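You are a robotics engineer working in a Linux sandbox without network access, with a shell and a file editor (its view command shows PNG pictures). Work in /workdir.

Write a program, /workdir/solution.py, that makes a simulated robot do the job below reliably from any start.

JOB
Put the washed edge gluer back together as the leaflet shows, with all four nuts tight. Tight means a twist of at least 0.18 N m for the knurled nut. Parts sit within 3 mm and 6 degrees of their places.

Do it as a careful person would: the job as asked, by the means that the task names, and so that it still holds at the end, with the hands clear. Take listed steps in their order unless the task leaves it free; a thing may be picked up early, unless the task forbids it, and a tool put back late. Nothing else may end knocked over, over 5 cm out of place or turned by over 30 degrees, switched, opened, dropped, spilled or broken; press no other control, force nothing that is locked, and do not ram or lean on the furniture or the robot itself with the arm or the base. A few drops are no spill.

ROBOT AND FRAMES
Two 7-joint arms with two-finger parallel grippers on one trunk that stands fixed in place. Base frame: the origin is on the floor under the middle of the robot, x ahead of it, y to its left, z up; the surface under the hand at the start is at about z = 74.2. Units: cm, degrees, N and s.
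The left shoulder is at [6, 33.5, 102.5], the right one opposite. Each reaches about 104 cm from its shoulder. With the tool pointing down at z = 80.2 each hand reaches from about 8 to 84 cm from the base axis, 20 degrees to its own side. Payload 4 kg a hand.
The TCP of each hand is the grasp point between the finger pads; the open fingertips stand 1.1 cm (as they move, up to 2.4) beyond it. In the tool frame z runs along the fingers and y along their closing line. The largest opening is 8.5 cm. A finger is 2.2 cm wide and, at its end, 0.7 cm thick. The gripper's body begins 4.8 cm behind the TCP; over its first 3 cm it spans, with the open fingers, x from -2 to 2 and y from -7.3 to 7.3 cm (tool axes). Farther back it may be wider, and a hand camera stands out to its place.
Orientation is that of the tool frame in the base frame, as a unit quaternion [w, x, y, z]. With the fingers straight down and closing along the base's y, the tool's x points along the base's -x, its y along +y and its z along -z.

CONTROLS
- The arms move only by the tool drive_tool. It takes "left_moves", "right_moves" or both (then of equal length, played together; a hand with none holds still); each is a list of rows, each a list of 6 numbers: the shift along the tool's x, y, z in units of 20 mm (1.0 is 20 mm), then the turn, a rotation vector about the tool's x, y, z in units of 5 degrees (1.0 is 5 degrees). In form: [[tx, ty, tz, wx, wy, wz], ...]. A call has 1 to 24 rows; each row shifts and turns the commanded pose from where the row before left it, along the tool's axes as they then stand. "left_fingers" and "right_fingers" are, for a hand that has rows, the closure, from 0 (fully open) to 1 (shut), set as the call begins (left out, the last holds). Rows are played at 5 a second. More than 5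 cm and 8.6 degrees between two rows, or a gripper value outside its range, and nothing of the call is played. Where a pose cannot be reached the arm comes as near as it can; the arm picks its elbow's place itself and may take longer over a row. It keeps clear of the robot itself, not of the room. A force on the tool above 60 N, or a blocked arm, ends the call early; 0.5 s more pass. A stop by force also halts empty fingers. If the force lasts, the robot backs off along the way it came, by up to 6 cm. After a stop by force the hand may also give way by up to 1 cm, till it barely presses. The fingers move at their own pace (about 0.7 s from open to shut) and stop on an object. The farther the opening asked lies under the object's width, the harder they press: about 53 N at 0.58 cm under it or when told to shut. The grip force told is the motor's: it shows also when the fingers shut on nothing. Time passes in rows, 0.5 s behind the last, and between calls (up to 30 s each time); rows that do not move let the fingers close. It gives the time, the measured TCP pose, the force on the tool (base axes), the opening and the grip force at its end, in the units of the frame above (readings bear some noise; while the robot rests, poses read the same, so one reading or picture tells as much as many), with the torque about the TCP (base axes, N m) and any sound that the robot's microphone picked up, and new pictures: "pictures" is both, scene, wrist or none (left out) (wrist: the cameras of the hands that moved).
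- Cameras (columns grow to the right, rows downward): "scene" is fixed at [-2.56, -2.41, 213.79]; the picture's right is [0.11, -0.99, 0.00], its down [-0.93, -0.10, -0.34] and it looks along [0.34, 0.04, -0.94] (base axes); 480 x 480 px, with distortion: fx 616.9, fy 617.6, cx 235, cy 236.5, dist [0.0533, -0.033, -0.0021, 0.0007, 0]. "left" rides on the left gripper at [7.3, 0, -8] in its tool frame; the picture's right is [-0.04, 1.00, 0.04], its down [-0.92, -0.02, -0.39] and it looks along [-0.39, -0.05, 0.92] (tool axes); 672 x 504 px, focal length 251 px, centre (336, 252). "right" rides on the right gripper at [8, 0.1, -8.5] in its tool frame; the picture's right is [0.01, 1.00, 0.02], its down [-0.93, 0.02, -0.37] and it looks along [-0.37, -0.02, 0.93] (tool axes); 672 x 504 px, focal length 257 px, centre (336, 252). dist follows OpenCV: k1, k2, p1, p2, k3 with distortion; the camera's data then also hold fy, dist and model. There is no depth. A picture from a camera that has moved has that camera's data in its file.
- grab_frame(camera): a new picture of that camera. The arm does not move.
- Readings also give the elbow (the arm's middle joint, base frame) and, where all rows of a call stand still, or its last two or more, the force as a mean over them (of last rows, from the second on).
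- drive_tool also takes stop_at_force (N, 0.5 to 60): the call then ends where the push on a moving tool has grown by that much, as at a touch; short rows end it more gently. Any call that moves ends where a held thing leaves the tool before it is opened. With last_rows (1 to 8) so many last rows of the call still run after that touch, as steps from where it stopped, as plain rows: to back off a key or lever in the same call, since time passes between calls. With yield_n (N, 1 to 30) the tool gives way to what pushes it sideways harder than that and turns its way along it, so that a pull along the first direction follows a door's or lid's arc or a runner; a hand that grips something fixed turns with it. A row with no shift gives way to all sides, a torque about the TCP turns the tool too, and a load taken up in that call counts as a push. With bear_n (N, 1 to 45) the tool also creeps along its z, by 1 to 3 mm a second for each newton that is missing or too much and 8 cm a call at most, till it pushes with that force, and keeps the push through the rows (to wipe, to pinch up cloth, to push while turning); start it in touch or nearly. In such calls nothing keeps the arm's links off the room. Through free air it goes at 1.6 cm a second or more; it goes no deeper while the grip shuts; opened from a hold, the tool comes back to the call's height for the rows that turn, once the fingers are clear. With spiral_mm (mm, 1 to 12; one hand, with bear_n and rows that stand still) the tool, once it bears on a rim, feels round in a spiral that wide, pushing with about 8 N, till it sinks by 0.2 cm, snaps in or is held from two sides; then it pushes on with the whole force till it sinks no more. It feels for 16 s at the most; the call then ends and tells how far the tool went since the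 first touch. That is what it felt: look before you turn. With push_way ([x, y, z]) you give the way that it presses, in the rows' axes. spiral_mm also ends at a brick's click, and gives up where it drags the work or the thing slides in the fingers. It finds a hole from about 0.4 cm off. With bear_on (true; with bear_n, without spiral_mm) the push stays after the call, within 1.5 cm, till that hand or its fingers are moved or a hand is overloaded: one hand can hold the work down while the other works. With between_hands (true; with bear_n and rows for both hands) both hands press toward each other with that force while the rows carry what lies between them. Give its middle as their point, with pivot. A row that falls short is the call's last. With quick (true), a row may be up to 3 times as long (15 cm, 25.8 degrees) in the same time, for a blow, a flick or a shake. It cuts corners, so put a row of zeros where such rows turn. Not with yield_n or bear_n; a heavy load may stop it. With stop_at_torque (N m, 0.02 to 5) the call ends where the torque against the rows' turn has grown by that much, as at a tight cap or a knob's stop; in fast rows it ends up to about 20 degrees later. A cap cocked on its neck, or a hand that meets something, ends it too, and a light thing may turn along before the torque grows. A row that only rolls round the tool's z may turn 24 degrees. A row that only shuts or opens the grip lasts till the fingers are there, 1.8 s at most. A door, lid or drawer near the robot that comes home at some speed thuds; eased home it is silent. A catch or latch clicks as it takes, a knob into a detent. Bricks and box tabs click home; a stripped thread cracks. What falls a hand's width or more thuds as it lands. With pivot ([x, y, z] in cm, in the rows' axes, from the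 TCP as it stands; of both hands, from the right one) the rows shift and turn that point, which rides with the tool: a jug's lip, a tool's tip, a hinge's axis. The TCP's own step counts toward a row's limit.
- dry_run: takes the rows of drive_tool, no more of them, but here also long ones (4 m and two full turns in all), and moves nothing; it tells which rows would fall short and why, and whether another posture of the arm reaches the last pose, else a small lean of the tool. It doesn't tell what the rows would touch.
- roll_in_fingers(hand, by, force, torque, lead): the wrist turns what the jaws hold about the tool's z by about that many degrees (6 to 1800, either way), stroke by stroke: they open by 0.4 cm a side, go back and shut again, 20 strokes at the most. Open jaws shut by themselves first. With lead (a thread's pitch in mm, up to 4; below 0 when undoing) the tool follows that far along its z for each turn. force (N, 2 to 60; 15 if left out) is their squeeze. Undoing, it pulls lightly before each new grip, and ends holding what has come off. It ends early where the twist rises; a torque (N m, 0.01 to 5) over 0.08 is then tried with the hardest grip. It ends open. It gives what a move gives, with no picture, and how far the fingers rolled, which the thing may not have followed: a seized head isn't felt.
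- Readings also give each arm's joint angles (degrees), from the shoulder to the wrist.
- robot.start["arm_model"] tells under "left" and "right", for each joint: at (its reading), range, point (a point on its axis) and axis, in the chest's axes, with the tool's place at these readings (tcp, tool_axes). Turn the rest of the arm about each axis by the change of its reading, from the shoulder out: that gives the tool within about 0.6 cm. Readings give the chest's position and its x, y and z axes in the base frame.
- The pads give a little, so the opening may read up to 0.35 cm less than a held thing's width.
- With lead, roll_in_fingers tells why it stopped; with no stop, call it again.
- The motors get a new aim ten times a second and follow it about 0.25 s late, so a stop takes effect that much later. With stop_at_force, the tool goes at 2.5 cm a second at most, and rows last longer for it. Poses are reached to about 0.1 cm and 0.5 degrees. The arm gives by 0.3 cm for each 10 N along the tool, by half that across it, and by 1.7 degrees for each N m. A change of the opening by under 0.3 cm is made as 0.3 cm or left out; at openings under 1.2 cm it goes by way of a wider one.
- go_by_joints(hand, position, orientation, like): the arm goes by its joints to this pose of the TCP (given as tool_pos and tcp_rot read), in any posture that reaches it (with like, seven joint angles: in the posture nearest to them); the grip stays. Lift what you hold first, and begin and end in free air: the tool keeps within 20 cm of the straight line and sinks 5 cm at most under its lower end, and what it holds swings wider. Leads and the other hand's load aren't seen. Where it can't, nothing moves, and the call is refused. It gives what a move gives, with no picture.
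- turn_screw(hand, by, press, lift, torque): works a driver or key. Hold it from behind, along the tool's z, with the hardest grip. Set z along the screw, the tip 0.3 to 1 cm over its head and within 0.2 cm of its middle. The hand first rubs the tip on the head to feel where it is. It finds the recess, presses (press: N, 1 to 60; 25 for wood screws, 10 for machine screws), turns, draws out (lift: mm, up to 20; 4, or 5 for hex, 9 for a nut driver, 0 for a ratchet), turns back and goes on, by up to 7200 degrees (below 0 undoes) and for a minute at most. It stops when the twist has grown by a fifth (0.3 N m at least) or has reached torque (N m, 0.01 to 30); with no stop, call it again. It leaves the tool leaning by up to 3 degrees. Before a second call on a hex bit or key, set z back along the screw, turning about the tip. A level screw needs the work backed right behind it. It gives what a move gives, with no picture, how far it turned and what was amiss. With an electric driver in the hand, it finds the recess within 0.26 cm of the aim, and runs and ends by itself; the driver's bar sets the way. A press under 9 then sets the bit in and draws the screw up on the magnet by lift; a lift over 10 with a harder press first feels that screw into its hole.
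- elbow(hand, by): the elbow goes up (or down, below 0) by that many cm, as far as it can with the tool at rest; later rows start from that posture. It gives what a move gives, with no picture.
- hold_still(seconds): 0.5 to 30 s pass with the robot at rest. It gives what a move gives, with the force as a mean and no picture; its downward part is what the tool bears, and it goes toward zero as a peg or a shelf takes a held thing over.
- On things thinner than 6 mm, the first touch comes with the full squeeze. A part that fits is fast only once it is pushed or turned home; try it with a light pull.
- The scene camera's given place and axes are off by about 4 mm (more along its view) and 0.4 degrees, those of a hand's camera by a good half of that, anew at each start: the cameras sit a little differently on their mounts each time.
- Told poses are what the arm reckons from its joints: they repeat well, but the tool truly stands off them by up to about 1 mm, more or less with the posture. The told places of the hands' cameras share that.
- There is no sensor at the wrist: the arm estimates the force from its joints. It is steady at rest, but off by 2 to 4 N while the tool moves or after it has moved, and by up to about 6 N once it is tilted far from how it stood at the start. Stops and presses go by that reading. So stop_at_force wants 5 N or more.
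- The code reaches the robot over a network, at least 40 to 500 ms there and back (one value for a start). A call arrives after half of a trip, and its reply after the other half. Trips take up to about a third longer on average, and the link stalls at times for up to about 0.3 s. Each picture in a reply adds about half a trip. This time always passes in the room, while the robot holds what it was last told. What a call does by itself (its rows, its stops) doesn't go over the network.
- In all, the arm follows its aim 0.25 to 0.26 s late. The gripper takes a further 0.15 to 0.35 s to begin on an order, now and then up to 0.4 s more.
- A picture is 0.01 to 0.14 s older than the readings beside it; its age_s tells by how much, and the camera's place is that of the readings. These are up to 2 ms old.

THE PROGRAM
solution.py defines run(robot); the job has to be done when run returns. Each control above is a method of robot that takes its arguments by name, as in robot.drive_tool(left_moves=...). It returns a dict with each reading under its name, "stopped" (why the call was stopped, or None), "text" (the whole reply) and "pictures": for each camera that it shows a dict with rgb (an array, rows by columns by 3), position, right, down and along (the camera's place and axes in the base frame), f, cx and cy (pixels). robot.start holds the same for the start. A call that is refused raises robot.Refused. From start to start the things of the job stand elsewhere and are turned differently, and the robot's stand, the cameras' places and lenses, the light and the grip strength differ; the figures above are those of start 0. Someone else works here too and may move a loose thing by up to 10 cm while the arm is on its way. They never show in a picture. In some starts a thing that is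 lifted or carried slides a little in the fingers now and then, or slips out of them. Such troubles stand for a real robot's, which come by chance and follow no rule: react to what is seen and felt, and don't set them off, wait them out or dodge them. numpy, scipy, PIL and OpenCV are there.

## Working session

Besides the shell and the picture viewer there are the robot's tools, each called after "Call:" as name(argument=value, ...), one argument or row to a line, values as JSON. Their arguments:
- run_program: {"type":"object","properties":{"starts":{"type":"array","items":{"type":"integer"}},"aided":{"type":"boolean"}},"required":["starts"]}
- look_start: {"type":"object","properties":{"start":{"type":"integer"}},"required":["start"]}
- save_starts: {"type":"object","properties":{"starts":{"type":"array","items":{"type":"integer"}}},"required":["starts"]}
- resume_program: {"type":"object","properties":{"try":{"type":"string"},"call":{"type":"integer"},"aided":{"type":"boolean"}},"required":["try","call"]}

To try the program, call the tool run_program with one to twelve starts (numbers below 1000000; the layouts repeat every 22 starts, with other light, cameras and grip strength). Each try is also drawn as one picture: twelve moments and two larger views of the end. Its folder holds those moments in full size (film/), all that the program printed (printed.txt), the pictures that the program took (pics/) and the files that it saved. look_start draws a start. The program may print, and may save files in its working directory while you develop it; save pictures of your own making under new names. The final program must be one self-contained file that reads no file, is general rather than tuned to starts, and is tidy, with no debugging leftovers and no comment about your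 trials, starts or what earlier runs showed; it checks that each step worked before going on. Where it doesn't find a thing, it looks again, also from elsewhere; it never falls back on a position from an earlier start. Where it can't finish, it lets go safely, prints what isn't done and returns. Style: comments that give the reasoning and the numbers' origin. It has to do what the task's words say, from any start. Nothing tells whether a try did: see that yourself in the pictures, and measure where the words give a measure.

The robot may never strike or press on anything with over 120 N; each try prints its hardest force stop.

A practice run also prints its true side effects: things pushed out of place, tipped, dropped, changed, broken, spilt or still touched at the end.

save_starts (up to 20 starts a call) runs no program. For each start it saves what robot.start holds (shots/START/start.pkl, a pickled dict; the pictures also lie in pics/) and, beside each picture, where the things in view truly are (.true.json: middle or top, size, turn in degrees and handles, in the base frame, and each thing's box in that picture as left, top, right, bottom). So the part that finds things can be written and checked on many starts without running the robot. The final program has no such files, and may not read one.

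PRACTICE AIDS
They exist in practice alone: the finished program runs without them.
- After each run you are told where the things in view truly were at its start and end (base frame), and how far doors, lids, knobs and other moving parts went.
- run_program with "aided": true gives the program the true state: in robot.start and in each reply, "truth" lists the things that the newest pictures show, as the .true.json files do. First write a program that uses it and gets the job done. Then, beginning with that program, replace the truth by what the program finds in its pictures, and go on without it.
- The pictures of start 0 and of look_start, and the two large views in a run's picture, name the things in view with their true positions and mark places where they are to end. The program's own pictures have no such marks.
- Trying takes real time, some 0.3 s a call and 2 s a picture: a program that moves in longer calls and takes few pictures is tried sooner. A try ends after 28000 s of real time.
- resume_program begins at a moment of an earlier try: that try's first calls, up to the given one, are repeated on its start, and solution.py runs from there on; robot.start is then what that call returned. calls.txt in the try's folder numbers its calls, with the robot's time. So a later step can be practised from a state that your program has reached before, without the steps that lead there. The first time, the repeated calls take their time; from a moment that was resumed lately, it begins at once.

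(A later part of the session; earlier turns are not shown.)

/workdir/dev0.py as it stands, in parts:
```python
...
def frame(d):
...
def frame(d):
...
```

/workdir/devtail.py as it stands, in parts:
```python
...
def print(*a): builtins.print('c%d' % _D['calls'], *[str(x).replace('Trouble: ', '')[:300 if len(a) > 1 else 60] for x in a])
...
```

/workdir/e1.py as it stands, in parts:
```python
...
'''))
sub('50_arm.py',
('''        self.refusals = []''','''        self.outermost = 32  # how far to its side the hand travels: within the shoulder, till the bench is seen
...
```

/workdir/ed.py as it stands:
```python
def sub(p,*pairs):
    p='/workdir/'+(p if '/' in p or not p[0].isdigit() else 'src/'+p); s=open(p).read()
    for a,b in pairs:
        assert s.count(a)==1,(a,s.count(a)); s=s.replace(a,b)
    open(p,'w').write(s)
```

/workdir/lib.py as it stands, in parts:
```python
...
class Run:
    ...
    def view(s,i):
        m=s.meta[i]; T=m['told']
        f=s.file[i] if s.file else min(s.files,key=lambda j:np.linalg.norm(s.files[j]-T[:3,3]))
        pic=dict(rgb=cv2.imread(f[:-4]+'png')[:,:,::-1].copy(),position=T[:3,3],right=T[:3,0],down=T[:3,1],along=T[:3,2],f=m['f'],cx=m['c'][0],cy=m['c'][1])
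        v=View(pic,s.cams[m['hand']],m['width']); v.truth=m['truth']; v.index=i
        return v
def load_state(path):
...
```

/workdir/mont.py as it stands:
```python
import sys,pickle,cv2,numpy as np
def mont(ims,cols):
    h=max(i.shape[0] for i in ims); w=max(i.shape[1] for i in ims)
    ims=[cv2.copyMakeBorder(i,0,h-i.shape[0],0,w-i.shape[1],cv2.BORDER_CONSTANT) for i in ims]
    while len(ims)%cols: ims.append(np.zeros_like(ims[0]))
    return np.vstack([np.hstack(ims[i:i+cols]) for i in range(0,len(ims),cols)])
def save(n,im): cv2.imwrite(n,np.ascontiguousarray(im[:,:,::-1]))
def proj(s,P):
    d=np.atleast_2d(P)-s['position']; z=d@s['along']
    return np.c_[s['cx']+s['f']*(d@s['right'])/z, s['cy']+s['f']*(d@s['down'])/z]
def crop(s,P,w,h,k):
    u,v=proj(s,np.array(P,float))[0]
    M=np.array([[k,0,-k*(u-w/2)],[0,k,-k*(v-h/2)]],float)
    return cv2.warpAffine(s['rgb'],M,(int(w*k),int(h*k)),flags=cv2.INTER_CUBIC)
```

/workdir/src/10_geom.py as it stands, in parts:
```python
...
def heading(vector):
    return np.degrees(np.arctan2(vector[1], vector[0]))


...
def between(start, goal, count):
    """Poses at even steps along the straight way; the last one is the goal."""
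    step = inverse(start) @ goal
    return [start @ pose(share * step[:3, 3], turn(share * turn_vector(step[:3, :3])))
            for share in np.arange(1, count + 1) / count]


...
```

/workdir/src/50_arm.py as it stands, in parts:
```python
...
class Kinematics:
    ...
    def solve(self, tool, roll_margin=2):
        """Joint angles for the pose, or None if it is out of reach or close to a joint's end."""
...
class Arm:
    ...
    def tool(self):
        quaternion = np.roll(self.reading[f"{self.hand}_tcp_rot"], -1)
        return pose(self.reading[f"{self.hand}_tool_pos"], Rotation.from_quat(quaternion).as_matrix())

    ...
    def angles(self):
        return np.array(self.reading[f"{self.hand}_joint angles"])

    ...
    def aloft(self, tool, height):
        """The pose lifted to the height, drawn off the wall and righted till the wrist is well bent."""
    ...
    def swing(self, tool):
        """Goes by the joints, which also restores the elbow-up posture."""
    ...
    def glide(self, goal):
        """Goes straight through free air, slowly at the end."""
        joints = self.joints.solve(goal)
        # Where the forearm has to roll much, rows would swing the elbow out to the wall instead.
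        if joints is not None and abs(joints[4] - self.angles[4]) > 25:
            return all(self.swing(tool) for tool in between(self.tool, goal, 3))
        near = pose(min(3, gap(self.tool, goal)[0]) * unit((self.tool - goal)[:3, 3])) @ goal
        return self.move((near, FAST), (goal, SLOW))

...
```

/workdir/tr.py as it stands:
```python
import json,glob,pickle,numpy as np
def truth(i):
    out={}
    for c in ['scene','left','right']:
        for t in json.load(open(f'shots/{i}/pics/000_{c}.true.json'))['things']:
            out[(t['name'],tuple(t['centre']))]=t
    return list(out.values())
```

```bash
cd /workdir && ls runs | tail -12; d=$(ls -d runs/028*start1 runs/028*_1 2>/dev/null | head -1); echo $d; grep -n "" $d/log.txt | awk -F: '$2 ~ /^c(4[5-9]|5[0-3])/' | cut -c1-240 | head -50; tail -8 $d/calls.txt | cut -c1-300
```

```text
025_start8
026_start0
027_start19
027_start9
028_start1
028_start10
028_start12
028_start15
028_start17
028_start4
028_start6
028_start9
runs/028_start1
22:c47 154s take glue pan right moved [0.02 0.02] like 0.99 vs truth [-0.01 0.07 0.07] #1
23:c49 159s  down [-0.04 -0.06 -0.00]
24:c50 162s  width 5.56 5.55 72.30
25:c51 162s  held kept [-0.00 -0.04 0.04] 0.49 [0.74 0.69 0.49] like 0.77 w 0.01 vs truth [-0.04 0.05 0.01] #2
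26:c52 167s  lifted [-0.80 -0.90 -2.90]
27:c52 167s  carry 15.90
216:c450 1371s  lifted [0.20 -1.20 -3.50]
217:c453 1377s    ! drive_tool None heard: thud
218:c453 1377s INJECT knurled nut 0.69 [4.39 -5.77 16.40]
219:c455 1381s TROUBLE drop knurled nut
220:c457 1384s --- checkpoint, real 1141 s
221:c471 1428s tumbled [0.15 0.17 0.18 0.19 0.21 0.46] <[43.19 -5.44 75.76] yaw -41.5 tilt 66.0> vs truth [-0.31 0.26 0.06]
222:c485 1494s  way_round [1 -6 24 21 18 20 -13 -1]
223:c485 1494s tumbled [0.45 0.48 0.49 0.79 0.79 0.79] <[43.46 -5.69 75.73] yaw 135.8 tilt 0.6> vs truth [-0.04 0.01 0.03]
224:c485 1494s  way_round [62 39 141 150 145 152 59 58]
225:c485 1494s inspect knurled nut 0.92 <[43.46 -5.69 75.74] yaw 45.8 tilt 1.6> vs truth [-0.04 0.01 0.04] #69
226:c485 1494s plan knurled nut 90.44 left <[0.00 0.00 2.48] yaw 90.0 tilt 180.0> [DETOUR <[40.00 10.00 74.81] yaw -68.6 tilt 0.0>]
227:c491 1543s take knurled nut left moved [0.02 0.00] like 0.89 vs truth [-0.05 0.03 0.04] #70
228:c493 1548s  down [-0.04 0.08 3.92]
229:c493 1548s TROUBLE the fingers did not get round the knurled nut
230:c494 1550s --- checkpoint, real 1308 s
231:c501 1564s found knurled nut 0.73 <[43.07 -4.96 75.08] yaw 23.7 tilt 90.0> vs truth [-0.43 0.74 -0.62]
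232:c513 1610s  way_round [19 25 13 18 8 12 22 21]
233:c513 1610s tumbled [0.16 0.35 0.41 0.45 0.46 0.50] <[43.55 -5.62 75.76] yaw -55.0 tilt 41.5> vs truth [0.05 0.08 0.06]
234:c513 1610s  way_round [42 44 52 44 56 41 32 38]
235:c513 1610s inspect knurled nut 0.81 <[43.51 -5.63 75.86] yaw 37.6 tilt 37.3> vs truth [0.01 0.07 0.16] #71
236:c513 1610s plan knurled nut 152.54 left <[0.00 0.85 2.68] yaw 90.0 tilt 162.0> [DETOUR <[37.00 -5.00 74.81] yaw 79.7 tilt 0.0>]
237:c519 1667s take knurled nut left moved [0.18 0.00] like 0.80 vs truth [-0.16 0.10 0.16] #72
238:c521 1672s  down [-0.03 -0.11 0.10]
239:c522 1675s  width 0.00 2.49 55.70
240:c524 1680s TROUBLE the fingers missed the knurled nut
241:c524 1680s TROUBLE a pose is out of the left arm's reach
242:c524 1680s TROUBLE a pose is out of the left arm's reach
243:c524 1680s TROUBLE a pose is out of the left arm's reach
244:c524 1680s TROUBLE a pose is out of the left arm's reach
245:c524 1680s GAVEUP knurled nut
246:c524 1680s TROUBLE a pose is out of the left arm's reach
247:c524 1680s TROUBLE a pose is out of the left arm's reach
248:c524 1680s TROUBLE a pose is out of the left arm's reach
249:c524 1680s TROUBLE a pose is out of the left arm's reach
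250:c524 1680s TROUBLE a pose is out of the left arm's reach
251:c524 1680s TROUBLE a pose is out of the left arm's reach
252:c524 1680s TROUBLE a pose is out of the left arm's reach
253:c524 1680s TROUBLE a pose is out of the left arm's reach
254:c524 1680s TROUBLE a pose is out of the left arm's reach
255:c524 1680s GAVEUP knurled nut
256:c524 1680s TROUBLE a pose is out of the left arm's reach
257:c524 1680s TROUBLE a pose is out of the left arm's reach
258:c524 1680s TROUBLE a pose is out of the left arm's reach
259:c524 1680s TROUBLE a pose is out of the left arm's reach
517 1664.2 s go_by_joints
518 1666.7 s drive_tool
519 1667.1 s grab_frame
520 1669.1 s drive_tool
521 1672.0 s drive_tool
522 1674.7 s drive_tool
523 1677.0 s drive_tool
524 1679.9 s drive_tool
```

```bash
cd /workdir && cat lib.py ed.py ov.py fin.py t19.py
```

```text
import glob,pickle,time,sys
from mont import mont,save
for _f in sorted(glob.glob('/workdir/src/[1-8]*.py')): exec(compile(open(_f).read(),_f,'exec'))
from tr import truth
np.set_printoptions(suppress=True,linewidth=200)
SC=np.array([1.017,1.013,1.022,0.992,1.024,0.989,1.026,1.017,0.979,1.009,1.001,1.043,1.052,0.981,0.976,0.985,0.994,1.031,1.014,1.006,0.985,1.006])*.947
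def overlay(sh,T,v,size=(500,400),margin=12,others=()):
    P,_=sh.outline(apply(inverse(T),v.eye)); W=apply(T,P); uv=v.project(W); ok=v.shows(W,others)
    lo=np.maximum(uv.min(0)-margin,0);hi=np.minimum(uv.max(0)+margin,v.size)
    k=min(size[0]/(hi-lo)[0],size[1]/(hi-lo)[1])
    im=cv2.warpAffine(v.rgb,np.array([[k,0,-k*lo[0]],[0,k,-k*lo[1]]]),size,flags=cv2.INTER_CUBIC)
    for p in (uv[ok]-lo)*k: cv2.circle(im,(int(p[0]*16),int(p[1]*16)),12,(255,0,255),-1,cv2.LINE_AA,4)
    return im
def load8(i):
    S=pickle.load(open(f'runs/008_start{i}/shots.pkl','rb')); st=pickle.load(open(f'shots/{i}/start.pkl','rb'))
    C={h:Camera(st['pictures'][h],pose(st[h+'_tool_pos'],Rotation.from_quat(np.roll(st[h+'_tcp_rot'],-1)).as_matrix())) for h in ('left','right')}
    V={h:[View(s,C[h],s['width']) for s in S if s['cam']==h] for h in C}
    for h in C: C[h].bench=bench_colour(V[h][:6],74)
    return C,V
import re,json
def log(*a,**k): pass
def versus(*a): return ''
class Run:
    def __init__(s,name):
        s.dir='/workdir/runs/'+name; s.meta={}
        with open(s.dir+'/views.pkl','rb') as f:
            while 1:
                try: m=pickle.load(f); s.meta[m['index']]=m
                except EOFError: break
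        s.shots,s.st=pickle.load(open(s.dir+'/end.pkl','rb'))
        s.cams={}
        for h,d in zip(('left','right'),s.st['cams']):
            c=Camera.__new__(Camera); c.__dict__=d; s.cams[h]=c
        s.scale=s.st['scale']; s.kinds={k.name:k for k in make_kinds(s.scale)}
        s.log=open(s.dir+'/log.txt').read().splitlines()
        s.files={}
        for j in sorted(glob.glob(s.dir+'/pics/*.json'),key=lambda j:int(j.split('/')[-1].split('_')[0])):
            if 'scene' not in j: s.files[j]=np.array(json.load(open(j))['position'])
        order=[f for f in s.files if '/000_' not in f]
        s.file=dict(zip(s.meta,order)) if len(order)==len(s.meta) else None
    def view(s,i):
        m=s.meta[i]; T=m['told']
        f=s.file[i] if s.file else min(s.files,key=lambda j:np.linalg.norm(s.files[j]-T[:3,3]))
        pic=dict(rgb=cv2.imread(f[:-4]+'png')[:,:,::-1].copy(),position=T[:3,3],right=T[:3,0],down=T[:3,1],along=T[:3,2],f=m['f'],cx=m['c'][0],cy=m['c'][1])
        v=View(pic,s.cams[m['hand']],m['width']); v.truth=m['truth']; v.index=i
        return v
def load_state(path):
    st=pickle.load(open(path,'rb'))
    if isinstance(st,tuple): st=st[1]
    w=World(); w.frame,w.scale=st['frame'],st['scale']; w.bench=w.frame[2,3]; w.relief=Relief.__new__(Relief); w.relief.__dict__=st['relief']
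    w.cradles=[(cradle_shape(w.scale),T) for T in st.get('cradles',[])]
    w.kinds=make_kinds(w.scale); w.parts=[Part(k) for k in w.kinds for _ in k.seats]
    for p,d in zip(w.parts,st['parts']): p.__dict__.update(d)
    arms=[]
    for i,h in enumerate(('left','right')):
        a=Arm.__new__(Arm); a.hand,a.reading,a.side=h,st['readings'][i],1-2*i; a.barred=[]; a.outermost=min(39,st["relief"].get("sides",{1:60,-1:50})[a.side]-11)
        a.joints=Kinematics.__new__(Kinematics); a.joints.__dict__=st['joints'][i]; arms.append(a)
    return w,arms
def sub(p,*pairs):
    p='/workdir/'+(p if '/' in p or not p[0].isdigit() else 'src/'+p); s=open(p).read()
    for a,b in pairs:
        assert s.count(a)==1,(a,s.count(a)); s=s.replace(a,b)
    open(p,'w').write(s)
"""ov.py RUN n n n : montage of overlay pictures"""
import sys,cv2,glob
from mont import mont
ims=[cv2.imread(f'runs/{sys.argv[1]}/o%03d.jpg'%int(n)) if n[0]!='c' else cv2.imread(sorted(glob.glob(f'runs/{sys.argv[1]}/pics/%03d_*.png'%int(n[1:])))[0]) for n in sys.argv[2:]]
cv2.imwrite('v/c.png',mont(ims,min(len(ims),3 if len(ims)!=4 else 2)))
"""fin.py RUNPREFIX : true offsets of the parts from their seats at the end of aided runs"""
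from lib import *
for name in sorted(glob.glob('runs/%s*'%sys.argv[1])):
    meta=[]
    with open(name+'/views.pkl','rb') as f:
        while 1:
            try: meta.append(pickle.load(f))
            except EOFError: break
    st=pickle.load(open(name+'/end.pkl','rb'))[1]; kinds={k.name:k for k in make_kinds(st['scale'])}
    tr={(t['name'],tuple(np.round(t['centre'],1))):t for m in meta[-2:] for t in m['truth'] or []}.values()
    fr=[t for t in tr if t['name']=='gluer frame']
    if not fr: print(name,'no frame'); continue
    fr=fr[0]; F=pose((*fr['centre'][:2],fr['foot_top_z'][0]),turn(fr['yaw']*Z)); out=[]
    for t in tr:
        if t['name'] in kinds:
            k=kinds[t['name']]; c=apply(inverse(F),t['centre'])-np.array({'glue roller':(.75,0,0),'glue wiper':(0,-.295,0)}.get(k.name,(0,0,0)))*st['scale']
            d=min(c-k.seats,key=np.linalg.norm); yaw=(t['yaw']-fr['yaw']+90)%180-90 if len(k.symmetries)>1 else wrap(t['yaw']-fr['yaw'])
            tilt=0 if k.rolls else min(t['tilt'],180-t['tilt']) if len(k.same)>2 else t['tilt']
            if np.linalg.norm(d)>.11 or tilt>1.5 or not k.screws and abs(yaw)>2: out.append('%s %s y%.0f t%.0f'%(k.name,d.round(2),0 if k.screws else yaw,tilt) if np.linalg.norm(d)<5 else '-')
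    print(name[5:],len([t for t in tr if t['name'] in kinds]),'; '.join(out))
"""rebuild the relief offline, plan all parts, print carrying heights"""
from lib import *
from multiprocessing import Pool
def one(i):
    f=sorted(f for f in glob.glob(f'runs/0[12]*_start{i}/state_4[0-9].pkl') if glob.glob(f[:-12]+'end.pkl'))[-1]; R=Run(f.split('/')[1]); w,arms=load_state(f); c=int(f[-6:-4])
    V=[R.view(k) for k in R.meta if k<=c]
    if not w.cradles: w.find_cradle(V)
    w.relief=Relief(V,(*AREA[0],w.bench),(*AREA[1],w.bench+22),w.things())
    st=pickle.load(open(f,'rb')); st['relief']=w.relief.__dict__; st['cradles']=[c[1] for c in w.cradles]; pickle.dump(st,open(f'v/st{i}.pkl','wb'))
    for a in arms: a.outermost=min(39,w.relief.sides[a.side]-11)
    s='%d %s'%(i,list(map(int,w.relief.sides.values())))
    for p in w.parts:
        if p.pose is None: s+=' ?'; p.seat=inverse(w.frame)@w.free_seats(p.kind)[0]; continue
        t=next_transfer(w,arms,p); a=t.arm; T=a.nearest(raised(t.start@t.hold,8))
        a.reading={a.hand+'_tool_pos':T[:3,3],a.hand+'_tcp_rot':np.roll(Rotation.from_matrix(T[:3,:3]).as_quat(),1),a.hand+'_width':t.width}
        h=carrying_height(w,t,raised(t.goal@t.hold,p.kind.hover),w.bench+26)-w.bench
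        s+=' %s%d%s/%.0f'%(a.hand[0],t.cost,'D'*(t.seat is None),h); p.seat=t.seat if t.seat is not None else inverse(w.frame)@w.free_seats(p.kind)[0]
    im=cv2.applyColorMap((w.relief.heights*8).clip(0,255).astype(np.uint8),cv2.COLORMAP_VIRIDIS); im[w.relief.walls]=(0,0,200); im[w.relief.bare&(w.relief.heights==0)]=60
    im=cv2.resize(im[::-1,::-1],None,fx=2,fy=2,interpolation=0); cv2.putText(im,str(i),(110,140),0,.5,(255,255,255))
    return s,np.pad(im,((2,2),(2,2),(0,0)))
if __name__=='__main__':
    S,ims=map(list,zip(*Pool(2).map(one,range(22)))); print('\n'.join(S))
    while len(ims)%4: ims.append(ims[0]*0)
    cv2.imwrite('v/rel.png',np.vstack([np.hstack(ims[k:k+4]) for k in range(0,len(ims),4)]))
```

```bash
cd /workdir && cat > /tmp/q.py <<'E'
from lib import *
w,arms=load_state('runs/028_start1/end.pkl')
a=arms[0]
print(a.tool.round(2), a.angles, a.joints.limits)
print('solve now', a.joints.solve(a.tool))
h=w.bench+26
L=a.aloft(a.tool,h); print(L.round(2), a.joints.solve(L))
for t in between(a.tool,L,12): print(a.joints.solve(t))
E
PYTHONPATH=. python /tmp/q.py
```

```text
Traceback (most recent call last):
  File "/tmp/q.py", line 1, in <module>
    from lib import *
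  File "/workdir/lib.py", line 2, in <module>
    from mont import mont,save
  File "/workdir/mont.py", line 1, in <module>
    import sys,pickle,cv2,numpy as np
ModuleNotFoundError: No module named 'cv2'
```

```bash
cd /workdir && cp /tmp/q.py q.py && python q.py
```

```text
[[-0.06  0.86  0.51 40.5 ]
 [ 1.    0.03  0.08 -6.25]
 [ 0.06  0.52 -0.85 85.92]
 [ 0.    0.    0.    1.  ]] [  95.    43.5   45.8  103.6   -0.4   31.4 -153.8] [[-175.  175.]
 [-126.  126.]
 [-175.  175.]
 [   2.  145.]
 [-175.  175.]
 [-117.  117.]
 [-175.  175.]]
solve now [ 65.89599827  36.82020635   0.         102.38164839  47.83893424  42.70205303 164.73160588]
[[-0.06  0.92  0.39 40.5 ]
 [ 1.    0.04  0.06 -6.25]
 [ 0.04  0.4  -0.92 99.83]
 [ 0.    0.    0.    1.  ]] [  61.44112858   25.21613832    0.           87.85323811   25.44008313   61.17178899 -165.48672475]
[ 65.5284888   35.50132119   0.         101.59743018  45.41191831  43.74575727 167.86115712]
[ 65.16029612  34.24129775   0.         100.73312337  43.07723456  44.89995634 170.8842365 ]
None
None
None
None
None
None
[  62.56209934   27.21162237    0.           92.51284698   29.68815671   55.54848996 -171.35279919]
[  62.18846521   26.47730456    0.           91.03493937   28.18391196   57.36501605 -169.29179304]
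[  61.81483024   25.81193238    0.           89.48195569   26.76976913   59.24067572 -167.33832322]
[  61.44112858   25.21613832    0.           87.85323811   25.44008313   61.17178899 -165.48672475]
```

```bash
cd /workdir && cp -r src src_028 && python - <<'E'
from ed import sub
sub('50_arm.py',('''        joints = self.joints.solve(goal)
        # Where the forearm has to roll much, rows would swing the elbow out to the wall instead.
        if joints is not None and abs(joints[4] - self.angles[4]) > 25:
            return all(self.swing(tool) for tool in between(self.tool, goal, 3))
''','''        way = between(self.tool, goal, 3)
        joints = [self.angles, *map(self.joints.solve, way)]
        # Where the forearm has to roll much, rows would swing the elbow out to the wall instead.
        if all(angles is not None for angles in joints) and np.abs(np.diff(joints, axis=0)).max() < 120:
            if abs(joints[-1][4] - joints[0][4]) > 25:
                return all(self.swing(tool) for tool in way)
'''))
E
cat > q.py <<'E'
from lib import *
for r,c in (('028_start1',485),('028_start6',None),('028_start15',None),('028_start12',None)):
    w,arms=load_state(f'runs/{r}/end.pkl')
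    print(r, w.frame[:3,3].round(1), round(heading(w.frame[:3,0])))
E
python q.py; grep -A28 "INJECT knurled" runs/028_start6/log.txt | cut -c1-200; echo; grep -A30 "INJECT bearing cap" runs/028_start15/log.txt | cut -c1-200;  grep -A8 "INJECT glue wiper" runs/028_start12/log.txt | cut -c1-200
```

```text
028_start1 [49.8  0.  73.8] -77
028_start6 [58.  -8.7 74. ] -110
028_start15 [57.6  8.5 73. ] -92
028_start12 [58.7 -1.  74.9] 92
c459 1287s INJECT knurled nut 0.75 [-4.65 -8.13 16.56]
c461 1291s TROUBLE drop knurled nut
c463 1294s --- checkpoint, real 1094 s
c469 1302s found knurled nut 0.74 <[62.98 16.09 74.55] yaw -173.1 tilt 180.0> vs truth [10.98 17.69 -1.35]
c482 1353s  way_round [-48 -38 -62 -59 -55 -65 -55 -34]
c482 1353s tumbled [0.13 0.14 0.14 0.15 0.17 0.18] <[63.35 16.35 74.38] yaw -73.9 tilt 33.5> vs truth [11.35 17.95 -1.52]
c482 1353s  way_round [-66 -62 -36 -36 -37 -35 -59 -62]
c482 1353s inspect knurled nut 0.57 <[63.45 16.37 74.40] yaw -169.2 tilt 36.1> vs truth [11.45 17.97 -1.50] #67
c508 1405s find_frame [0 0.12 0.18 0.20 0.26 0.28 0.29 0.69 0.87]
c524 1462s cradle [0.46 0.47 0.75 0.92] <[61.03 20.00 75.73] yaw 5.3 tilt 0.1>
c524 1462s sides {-1: np.float64(58.0), 1: np.float64(62.0)}
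c524 1462s found knurled nut 0.68 <[56.52 15.56 74.55] yaw 177.7 tilt 0.0> vs truth [4.52 17.16 -1.35]
c538 1532s  way_round [-49 -36 -34 -32 -33 -28 -37 -35]
c538 1532s tumbled [0.12 0.12 0.14 0.15 0.15 0.15] <[60.09 23.30 78.75] yaw 12.7 tilt 60.2> vs truth [8.09 24.90 2.85]
c538 1532s  way_round [-201 -204 -137 -154 -153 -154 -195 -204]
c538 1532s inspect knurled nut 0.45 <[59.96 23.39 78.56] yaw -167.5 tilt 60.3> vs truth [7.96 24.99 2.66] #68
c538 1532s TROUBLE the knurled nut is not in sight
c539 1547s --- checkpoint, real 1351 s
c546 1562s found knurled nut 0.77 <[62.87 16.10 74.55] yaw 6.9 tilt 180.0> vs truth [10.87 17.70 -1.35]
c559 1613s  way_round [-54 -64 -56 -58 -49 -47 -66 -65]
c559 1613s tumbled [0.12 0.12 0.14 0.14 0.17 0.18] <[58.60 23.41 76.32] yaw -119.6 tilt 102.2> vs truth [6.60 25.01 0.42]
c559 1613s  way_round [-105 -89 -61 -66 -71 -67 -109 -117]
c559 1613s inspect knurled nut 0.54 <[58.64 23.48 76.20] yaw 61.4 tilt 102.7> vs truth [6.64 25.08 0.30] #69
c585 1664s find_frame [0 0.17 0.20 0.20 0.24 0.29 0.30 0.64 0.83]
c601 1721s cradle [0.38 0.44 0.78 0.93] <[61.05 20.01 75.72] yaw 5.3 tilt 0.1>
c601 1721s sides {-1: np.float64(57.0), 1: np.float64(62.0)}
c601 1721s found knurled nut 0.70 <[51.28 -1.19 75.23] yaw 68.3 tilt 90.0> vs truth [-0.72 0.41 -0.67]
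c614 1783s  way_round [9 -3 21 32 24 2 -4 3]
c614 1783s tumbled [0.39 0.40 0.41 0.43 0.44 0.46] <[52.04 -1.55 76.16] yaw -131.8 tilt 30.3> vs truth [0.04 0.05 0.26]

c496 1394s INJECT bearing cap 0.60 [-4.66 -6.43 15.48]
c498 1398s TROUBLE drop bearing cap
c500 1401s --- checkpoint, real 1184 s
c506 1408s found bearing cap 0.82 <[53.62 11.38 74.93] yaw -98.1 tilt 90.0> vs truth [0.02 0.08 -0.17] yaw 13 tilt 90
c518 1453s  way_round [186 186 139 139 -13 18 -13 18]
c518 1453s inspect bearing cap 0.89 <[53.65 11.36 75.07] yaw 18.4 tilt 91.0> vs truth [0.05 0.06 -0.03] yaw 13 tilt 90 #61
c518 1453s plan bearing cap 261.12 right <[-1.67 0.00 0.00] yaw 0.0 tilt 90.0> [DETOUR <[37.00 4.00 74.18] yaw -53.4 tilt 90.0>]
c524 1485s take bearing cap right moved [0.06 0.58] like 0.89 vs truth [0.10 0.03 -0.03] yaw 13 tilt 90 #62
c526 1490s  down [-0.03 0.07 1.63]
c526 1490s TROUBLE the fingers did not get round the bearing cap
c527 1492s --- checkpoint, real 1267 s
c534 1504s found bearing cap 0.89 <[53.63 11.36 74.98] yaw -108.8 tilt 90.0> vs truth [0.03 0.06 -0.12] yaw 8 tilt 90
c546 1548s  way_round [133 133 186 186 -30 -1 -30 -1]
c546 1548s inspect bearing cap 0.89 <[53.64 11.35 75.08] yaw 0.4 tilt 89.6> vs truth [0.04 0.05 -0.02] yaw 8 tilt 90 #63
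c546 1548s plan bearing cap 486.00 left <[-1.67 0.00 0.00] yaw 0.0 tilt 90.0> [DETOUR <[40.00 4.00 74.18] yaw -177.9 tilt 90.0>]
c551 1580s take bearing cap left moved [0.03 0.35] like 0.77 vs truth [0.03 0.03 -0.02] yaw 8 tilt 90 #64
c553 1585s  down [0.03 -0.08 1.65]
c553 1585s TROUBLE the fingers did not get round the bearing cap
c554 1588s --- checkpoint, real 1360 s
c560 1594s found bearing cap 0.88 <[53.61 11.37 74.98] yaw -111.9 tilt 90.0> vs truth [0.01 0.07 -0.12] yaw 8 tilt 90
c572 1636s  way_round [144 144 198 198 -29 0 -29 0]
c572 1636s inspect bearing cap 0.90 <[53.63 11.36 75.09] yaw 23.9 tilt 89.7> vs truth [0.03 0.06 -0.01] yaw 8 tilt 90 #65
c572 1636s TROUBLE no arm can bring the bearing cap to its seat
c573 1658s --- checkpoint, real 1430 s
c573 1658s TROUBLE no arm can bring the bearing cap to its seat
c573 1658s --- checkpoint, real 1449 s
c573 1658s TROUBLE no arm can bring the bearing cap to its seat
c573 1658s --- checkpoint, real 1468 s
c573 1658s TROUBLE no arm can bring the bearing cap to its seat
c573 1658s --- checkpoint, real 1488 s
c573 1658s TROUBLE no arm can bring the bearing cap to its seat
c130 417s INJECT glue wiper 0.99 [-3.69 3.27 17.83]
c132 422s TROUBLE drop glue wiper
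c134 425s --- checkpoint, real 478 s
c148 474s tumbled [0.71 0.71 0.71 0.76 0.77 0.77] <[54.23 -1.89 78.85] yaw 84.1 tilt 148.9> vs truth [-0.13 0.08 -0.05] yaw 84 tilt 149
c161 533s  way_round [387 392 291 569 72 -1 39 -29]
c161 533s inspect glue wiper 0.95 <[54.24 -1.89 78.87] yaw 84.2 tilt 148.9> vs truth [-0.13 0.07 -0.02] yaw 84 tilt 149 #18
c161 533s TROUBLE no arm can bring the glue wiper to its seat
c162 542s --- checkpoint, real 581 s
c162 542s TROUBLE no arm can bring the glue wiper to its seat
```

```bash
cd /workdir && for d in runs/01[4-9]_* runs/02*; do [ -f $d/log.txt ] && awk -v d=${d#runs/} '/ plan /{p=$0; sub(/.* plan /,"",p); p=substr(p,1,16)} / width /{tw=$2} / lifted /{tl=$2} /left the tool/{print d, $1, p, "grip",tw,"lifted",tl,"now",$2, $4, substr($0,index($0,"stopped"),22)}' $d/log.txt; done | cut -c1-150
```

```text
014_start3 c404 knurled nut 0.14 grip 1178s lifted  now 1258s drive_tool stopped in row 1 (righ
014_start5 c122 bearing block 3. grip 312s lifted  now 317s drive_tool stopped in row 5 (righ
014_start5 c122 bearing block 3. grip 312s lifted  now 317s stopped stopped in row 5 (righ
014_start6 c206 bearing cap 3.68 grip 524s lifted  now 532s go_by_joints stopped (right hand): 
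014_start6 c206 bearing cap 3.68 grip 524s lifted  now 532s stopped stopped (right hand): 
015_start12 c225 knurled nut 1.27 grip 612s lifted 561s now 615s drive_tool stopped in row 8 (left
015_start15 c213 bearing block 6. grip 512s lifted 457s now 516s drive_tool stopped in row 8 (righ
015_start15 c553 feed table 3.68  grip 1938s lifted 1904s now 1940s drive_tool stopped in row 8 (left
015_start15 c586 feed table 6.14  grip 2033s lifted 2036s now 2037s drive_tool stopped in row 4 (left
015_start15 c586 feed table 6.14  grip 2033s lifted 2036s now 2037s stopped stopped in row 4 (left
015_start6 c385 side guide 30.94 grip 1791s lifted 1794s now 1798s go_by_joints stopped (right hand): 
015_start6 c385 side guide 30.94 grip 1791s lifted 1794s now 1798s stopped stopped (right hand): 
015_start7 c113 bearing block 4. grip 300s lifted 254s now 303s drive_tool stopped in row 8 (righ
015_start7 c143 bearing block 93 grip 388s lifted 254s now 390s drive_tool stopped in row 8 (righ
015_start7 c429 knurled nut 44.0 grip 1402s lifted 1404s now 1406s drive_tool stopped in row 4 (righ
015_start7 c429 knurled nut 44.0 grip 1402s lifted 1404s now 1406s stopped stopped in row 4 (righ
015_start7 c578 feed table 2.82  grip 2111s lifted 2114s now 2117s go_by_joints stopped (right hand): 
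015_start7 c578 feed table 2.82  grip 2111s lifted 2114s now 2117s stopped stopped (right hand): 
015_start7 c671 side guide 3.87  grip 2378s lifted 2380s now 2383s go_by_joints stopped (right hand): 
015_start7 c671 side guide 3.87  grip 2378s lifted 2380s now 2383s stopped stopped (right hand): 
021_start5 c53 glue pan 4.14 ri grip 152s lifted 156s now 161s go_by_joints stopped (right hand): 
021_start5 c53 glue pan 4.14 ri grip 152s lifted 156s now 161s stopped stopped (right hand): 
023_start18 c115 bearing block 6. grip 320s lifted 271s now 325s drive_tool stopped in row 17 (lef
023_start18 c115 bearing block 6. grip 320s lifted 271s now 325s stopped stopped in row 17 (lef
023_start5 c223 knurled nut 0.24 grip 573s lifted 578s now 581s go_by_joints stopped (left hand): t
023_start5 c223 knurled nut 0.24 grip 573s lifted 578s now 581s stopped stopped (left hand): t
023_start5 c340 knurled nut 96.3 grip 823s lifted 578s now 903s drive_tool stopped in row 2 (left
025_start0 c392 bearing block 93 grip 1161s lifted 1165s now 1176s go_by_joints stopped (left hand): t
025_start0 c392 bearing block 93 grip 1161s lifted 1165s now 1176s stopped stopped (left hand): t
025_start0 c510 bearing block 0. grip 1536s lifted 1428s now 1537s drive_tool stopped in row 6 (righ
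025_start0 c510 bearing block 0. grip 1536s lifted 1428s now 1537s stopped stopped in row 6 (righ
025_start0 c764 knurled nut 1.96 grip 2291s lifted 2194s now 2296s drive_tool stopped in row 17 (rig
025_start0 c764 knurled nut 1.96 grip 2291s lifted 2194s now 2296s stopped stopped in row 17 (rig
025_start0 c941 feed table 4.19  grip 2997s lifted 2862s now 3000s drive_tool stopped in row 6 (righ
025_start0 c941 feed table 4.19  grip 2997s lifted 2862s now 3000s stopped stopped in row 6 (righ
025_start0 c972 feed table 4.24  grip 3107s lifted 3111s now 3113s drive_tool stopped in row 5 (righ
025_start0 c972 feed table 4.24  grip 3107s lifted 3111s now 3113s stopped stopped in row 5 (righ
025_start13 c910 glue wiper 130.7 grip 2966s lifted 2970s now 2972s drive_tool stopped in row 4 (left
025_start13 c910 glue wiper 130.7 grip 2966s lifted 2970s now 2972s stopped stopped in row 4 (left
025_start5 c149 glue pan 95.49 r grip 427s lifted 431s now 435s go_by_joints stopped (right hand): 
025_start5 c149 glue pan 95.49 r grip 427s lifted 431s now 435s stopped stopped (right hand): 
025_start5 c323 bearing block 4. grip 944s lifted 949s now 951s drive_tool stopped in row 5 (righ
025_start5 c323 bearing block 4. grip 944s lifted 949s now 951s stopped stopped in row 5 (righ
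025_start7 c765 bearing cap 2.50 grip 2151s lifted 2155s now 2159s go_by_joints stopped (right hand): 
025_start7 c765 bearing cap 2.50 grip 2151s lifted 2155s now 2159s stopped stopped (right hand): 
028_start1 c135 bearing block 3. grip 394s lifted 341s now 397s drive_tool stopped in row 9 (righ
028_start1 c135 bearing block 3. grip 394s lifted 341s now 397s stopped stopped in row 9 (righ
028_start1 c165 bearing block 3. grip 484s lifted 341s now 488s drive_tool stopped in row 15 (rig
028_start1 c165 bearing block 3. grip 484s lifted 341s now 488s stopped stopped in row 15 (rig
028_start1 c385 knurled nut 1.69 grip 1139s lifted 1098s now 1143s drive_tool stopped in row 12 (rig
028_start1 c385 knurled nut 1.69 grip 1139s lifted 1098s now 1143s stopped stopped in row 12 (rig
028_start10 c401 bearing cap 4.42 grip 1120s lifted 1124s now 1125s drive_tool stopped in row 4 (righ
028_start10 c401 bearing cap 4.42 grip 1120s lifted 1124s now 1125s stopped stopped in row 4 (righ
028_start10 c699 feed table 3.09  grip 2132s lifted 2092s now 2136s drive_tool stopped in row 13 (rig
028_start10 c699 feed table 3.09  grip 2132s lifted 2092s now 2136s stopped stopped in row 13 (rig
028_start15 c108 glue roller 17.5 grip 291s lifted 193s now 293s drive_tool stopped in row 7 (left
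028_start15 c108 glue roller 17.5 grip 291s lifted 193s now 293s stopped stopped in row 7 (left
```

```bash
cd /workdir && python - <<'E'
import cv2
from mont import mont
ims=[cv2.imread(f) for f in ['runs/028_start1/o069.jpg','runs/028_start15/o061.jpg','runs/028_start12/o018.jpg']]
from lib import *
for r,c in (('028_start1',485),('028_start15',518),('028_start12',161)):
    R=Run(r); k=max(i for i in R.meta if i<=c); ims.append(cv2.resize(R.view(k).rgb[:,:,::-1],(600,450)))
cv2.imwrite('v/c.png',mont(ims,3))
E
```

```text
(no output)
```

View /workdir/v/c.png

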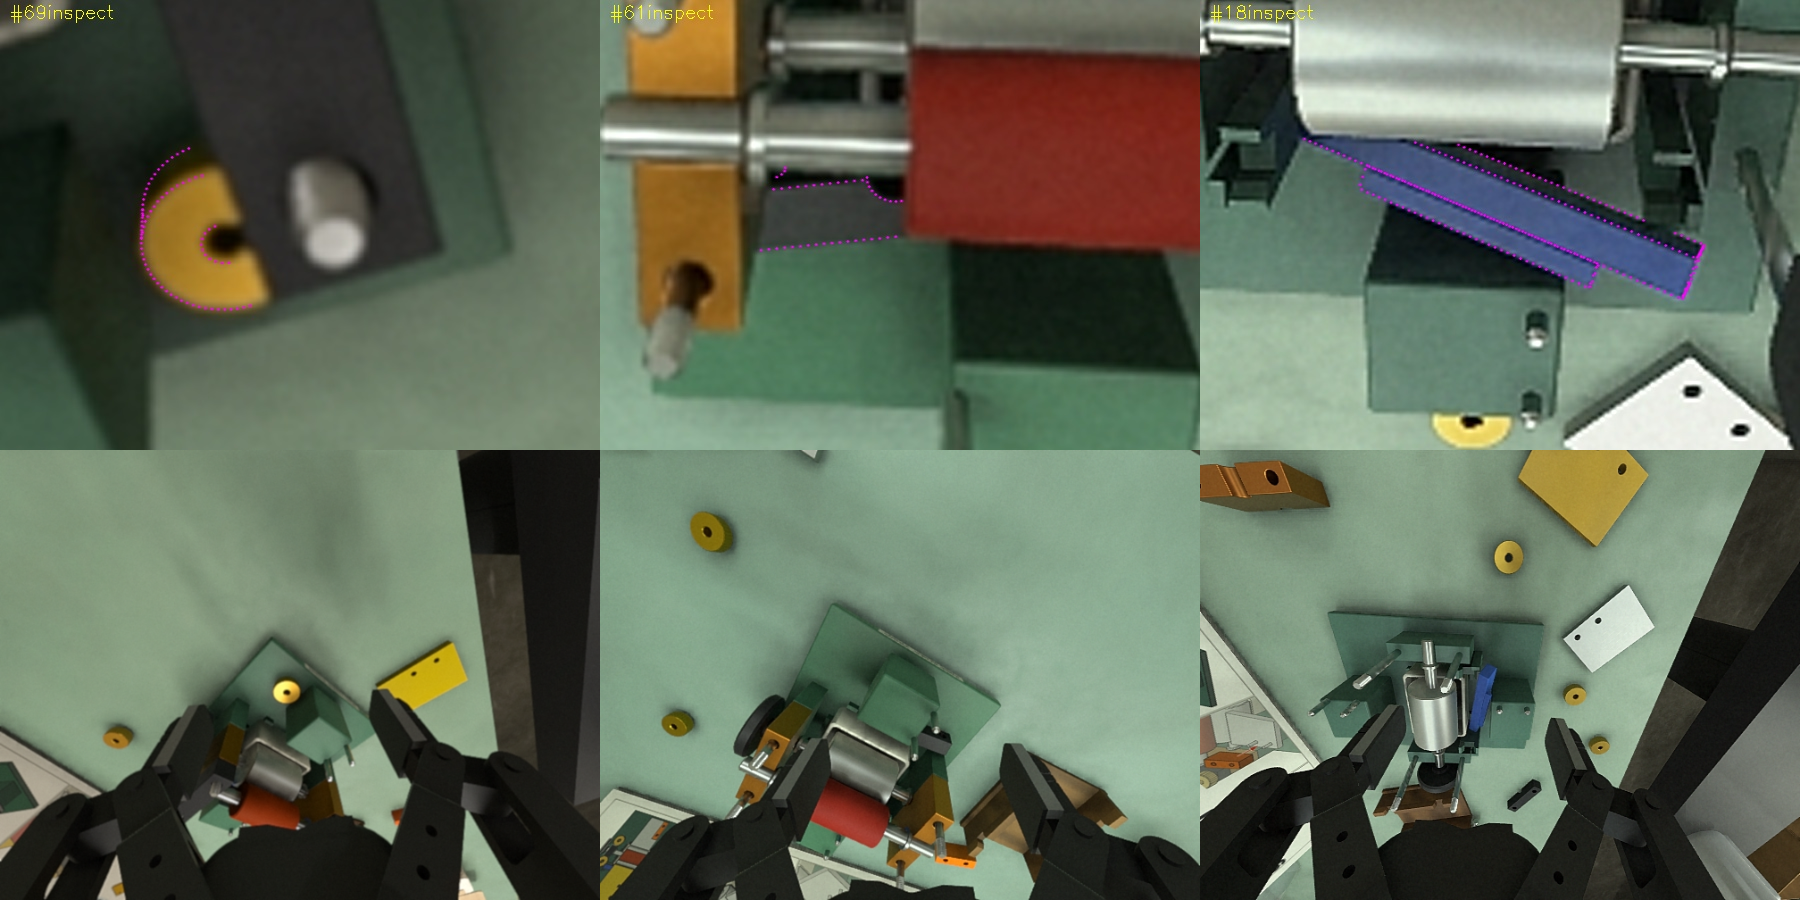

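```bash
cd /workdir; cat tr.py; python - <<'E'
import json,glob
for i in (0,1,2,23):
    for f in glob.glob(f'shots/{i}/pics/*scene*.true.json')+glob.glob(f'shots/{i}/*scene*.true.json'):
        d=json.load(open(f)); d=d if isinstance(d,list) else d.get('things',d)
        print(i,[ {k:t[k] for k in t if k in('name','centre','size','yaw')} for t in d if 'leaf' in t['name']], sorted(set(t['name'] for t in d)) if i==0 else '')
E
```

```text
import json,glob,pickle,numpy as np
def truth(i):
    out={}
    for c in ['scene','left','right']:
        for t in json.load(open(f'shots/{i}/pics/000_{c}.true.json'))['things']:
            out[(t['name'],tuple(t['centre']))]=t
    return list(out.values())
0 [] ['bearing block', 'bearing cap', 'delivery table', 'feed table', 'glue pan', 'glue roller', 'glue wiper', 'gluer frame', 'knurled nut', 'pressure roller', 'side guide']
1 [] 
2 [] 
23 [] 
```

```bash
cd /workdir && python - <<'E'
import cv2
from mont import mont
ims=[cv2.imread(f'shots/{i}/pics/000_scene.png') for i in (0,1,2,3,22,23)]
cv2.imwrite('v/c.png',mont(ims,3))
E
```

```text
(no output)
```

View /workdir/v/c.png

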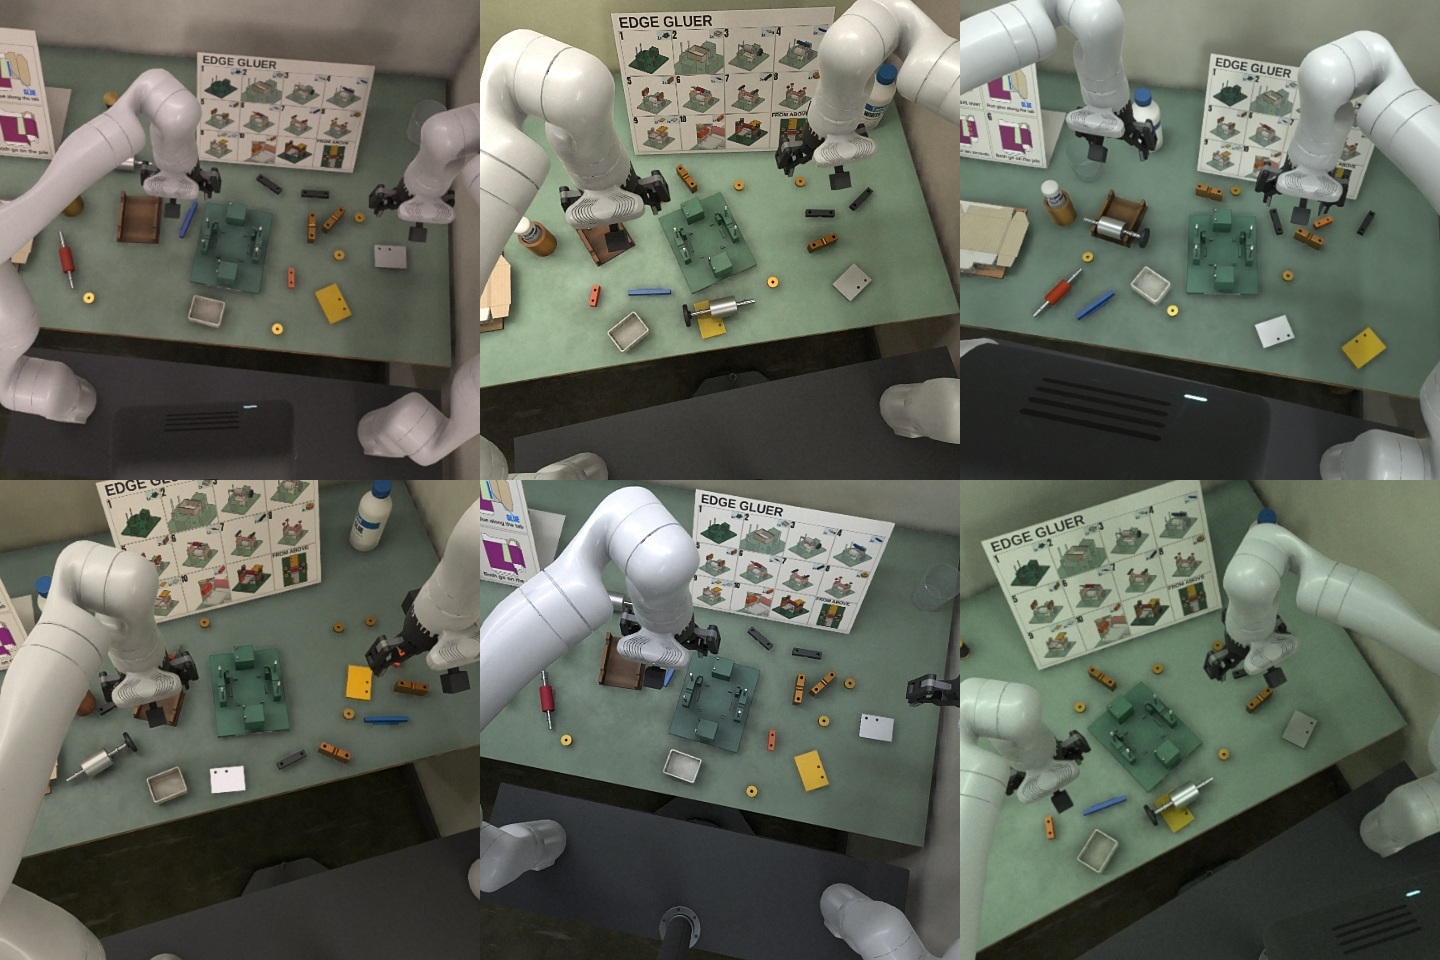

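```bash
cd /workdir && cat > t21.py <<'E'
import cv2,numpy as np,glob
from mont import mont
ref=cv2.imread('shots/1/pics/000_scene.png')
W,H=300,200
H0=cv2.getPerspectiveTransform(np.float32([[132,13],[355,7],[362,148],[157,154]]),np.float32([[0,0],[W,0],[W,H],[0,H]]))
r0=cv2.imread('shots/22/pics/000_scene.png')
sift=cv2.SIFT_create(contrastThreshold=.02)
def feat(im,k=3):
    g=cv2.resize(cv2.cvtColor(im,cv2.COLOR_BGR2GRAY),None,fx=k,fy=k,interpolation=cv2.INTER_CUBIC); kp,d=sift.detectAndCompute(g,None); return (np.float32([p.pt for p in kp])+.5)/k-.5,d
H1=cv2.getPerspectiveTransform(np.float32([[216,9],[414,42],[369,153],[213,127]]),np.float32([[0,0],[W,0],[W,H],[0,H]]))
R=cv2.warpPerspective(r0,H1,(W,H),flags=cv2.INTER_CUBIC); P,D=feat(R,2)
out=[]
for i in range(39):
    im=cv2.imread(f'shots/{i}/pics/000_scene.png'); p,d=feat(im[:260])
    m=[a for a,b in cv2.BFMatcher().knnMatch(D,d,k=2) if a.distance<.8*b.distance]
    Hh,inl=cv2.findHomography(p[[a.trainIdx for a in m]],P[[a.queryIdx for a in m]],cv2.RANSAC,2.5) if len(m)>6 else (None,None)
    o=cv2.warpPerspective(im,Hh,(W,H),flags=cv2.INTER_CUBIC) if Hh is not None else R*0
    o=(o/np.percentile(o.reshape(-1,3)+1,90,axis=0)*230).clip(0,255).astype(np.uint8)
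    cv2.putText(o,str(i),(200,18),0,.6,(0,0,255),2); out.append(o)
cv2.imwrite('v/c.png',mont(out,6))
E
python t21.py
```

```text
(no output)
```

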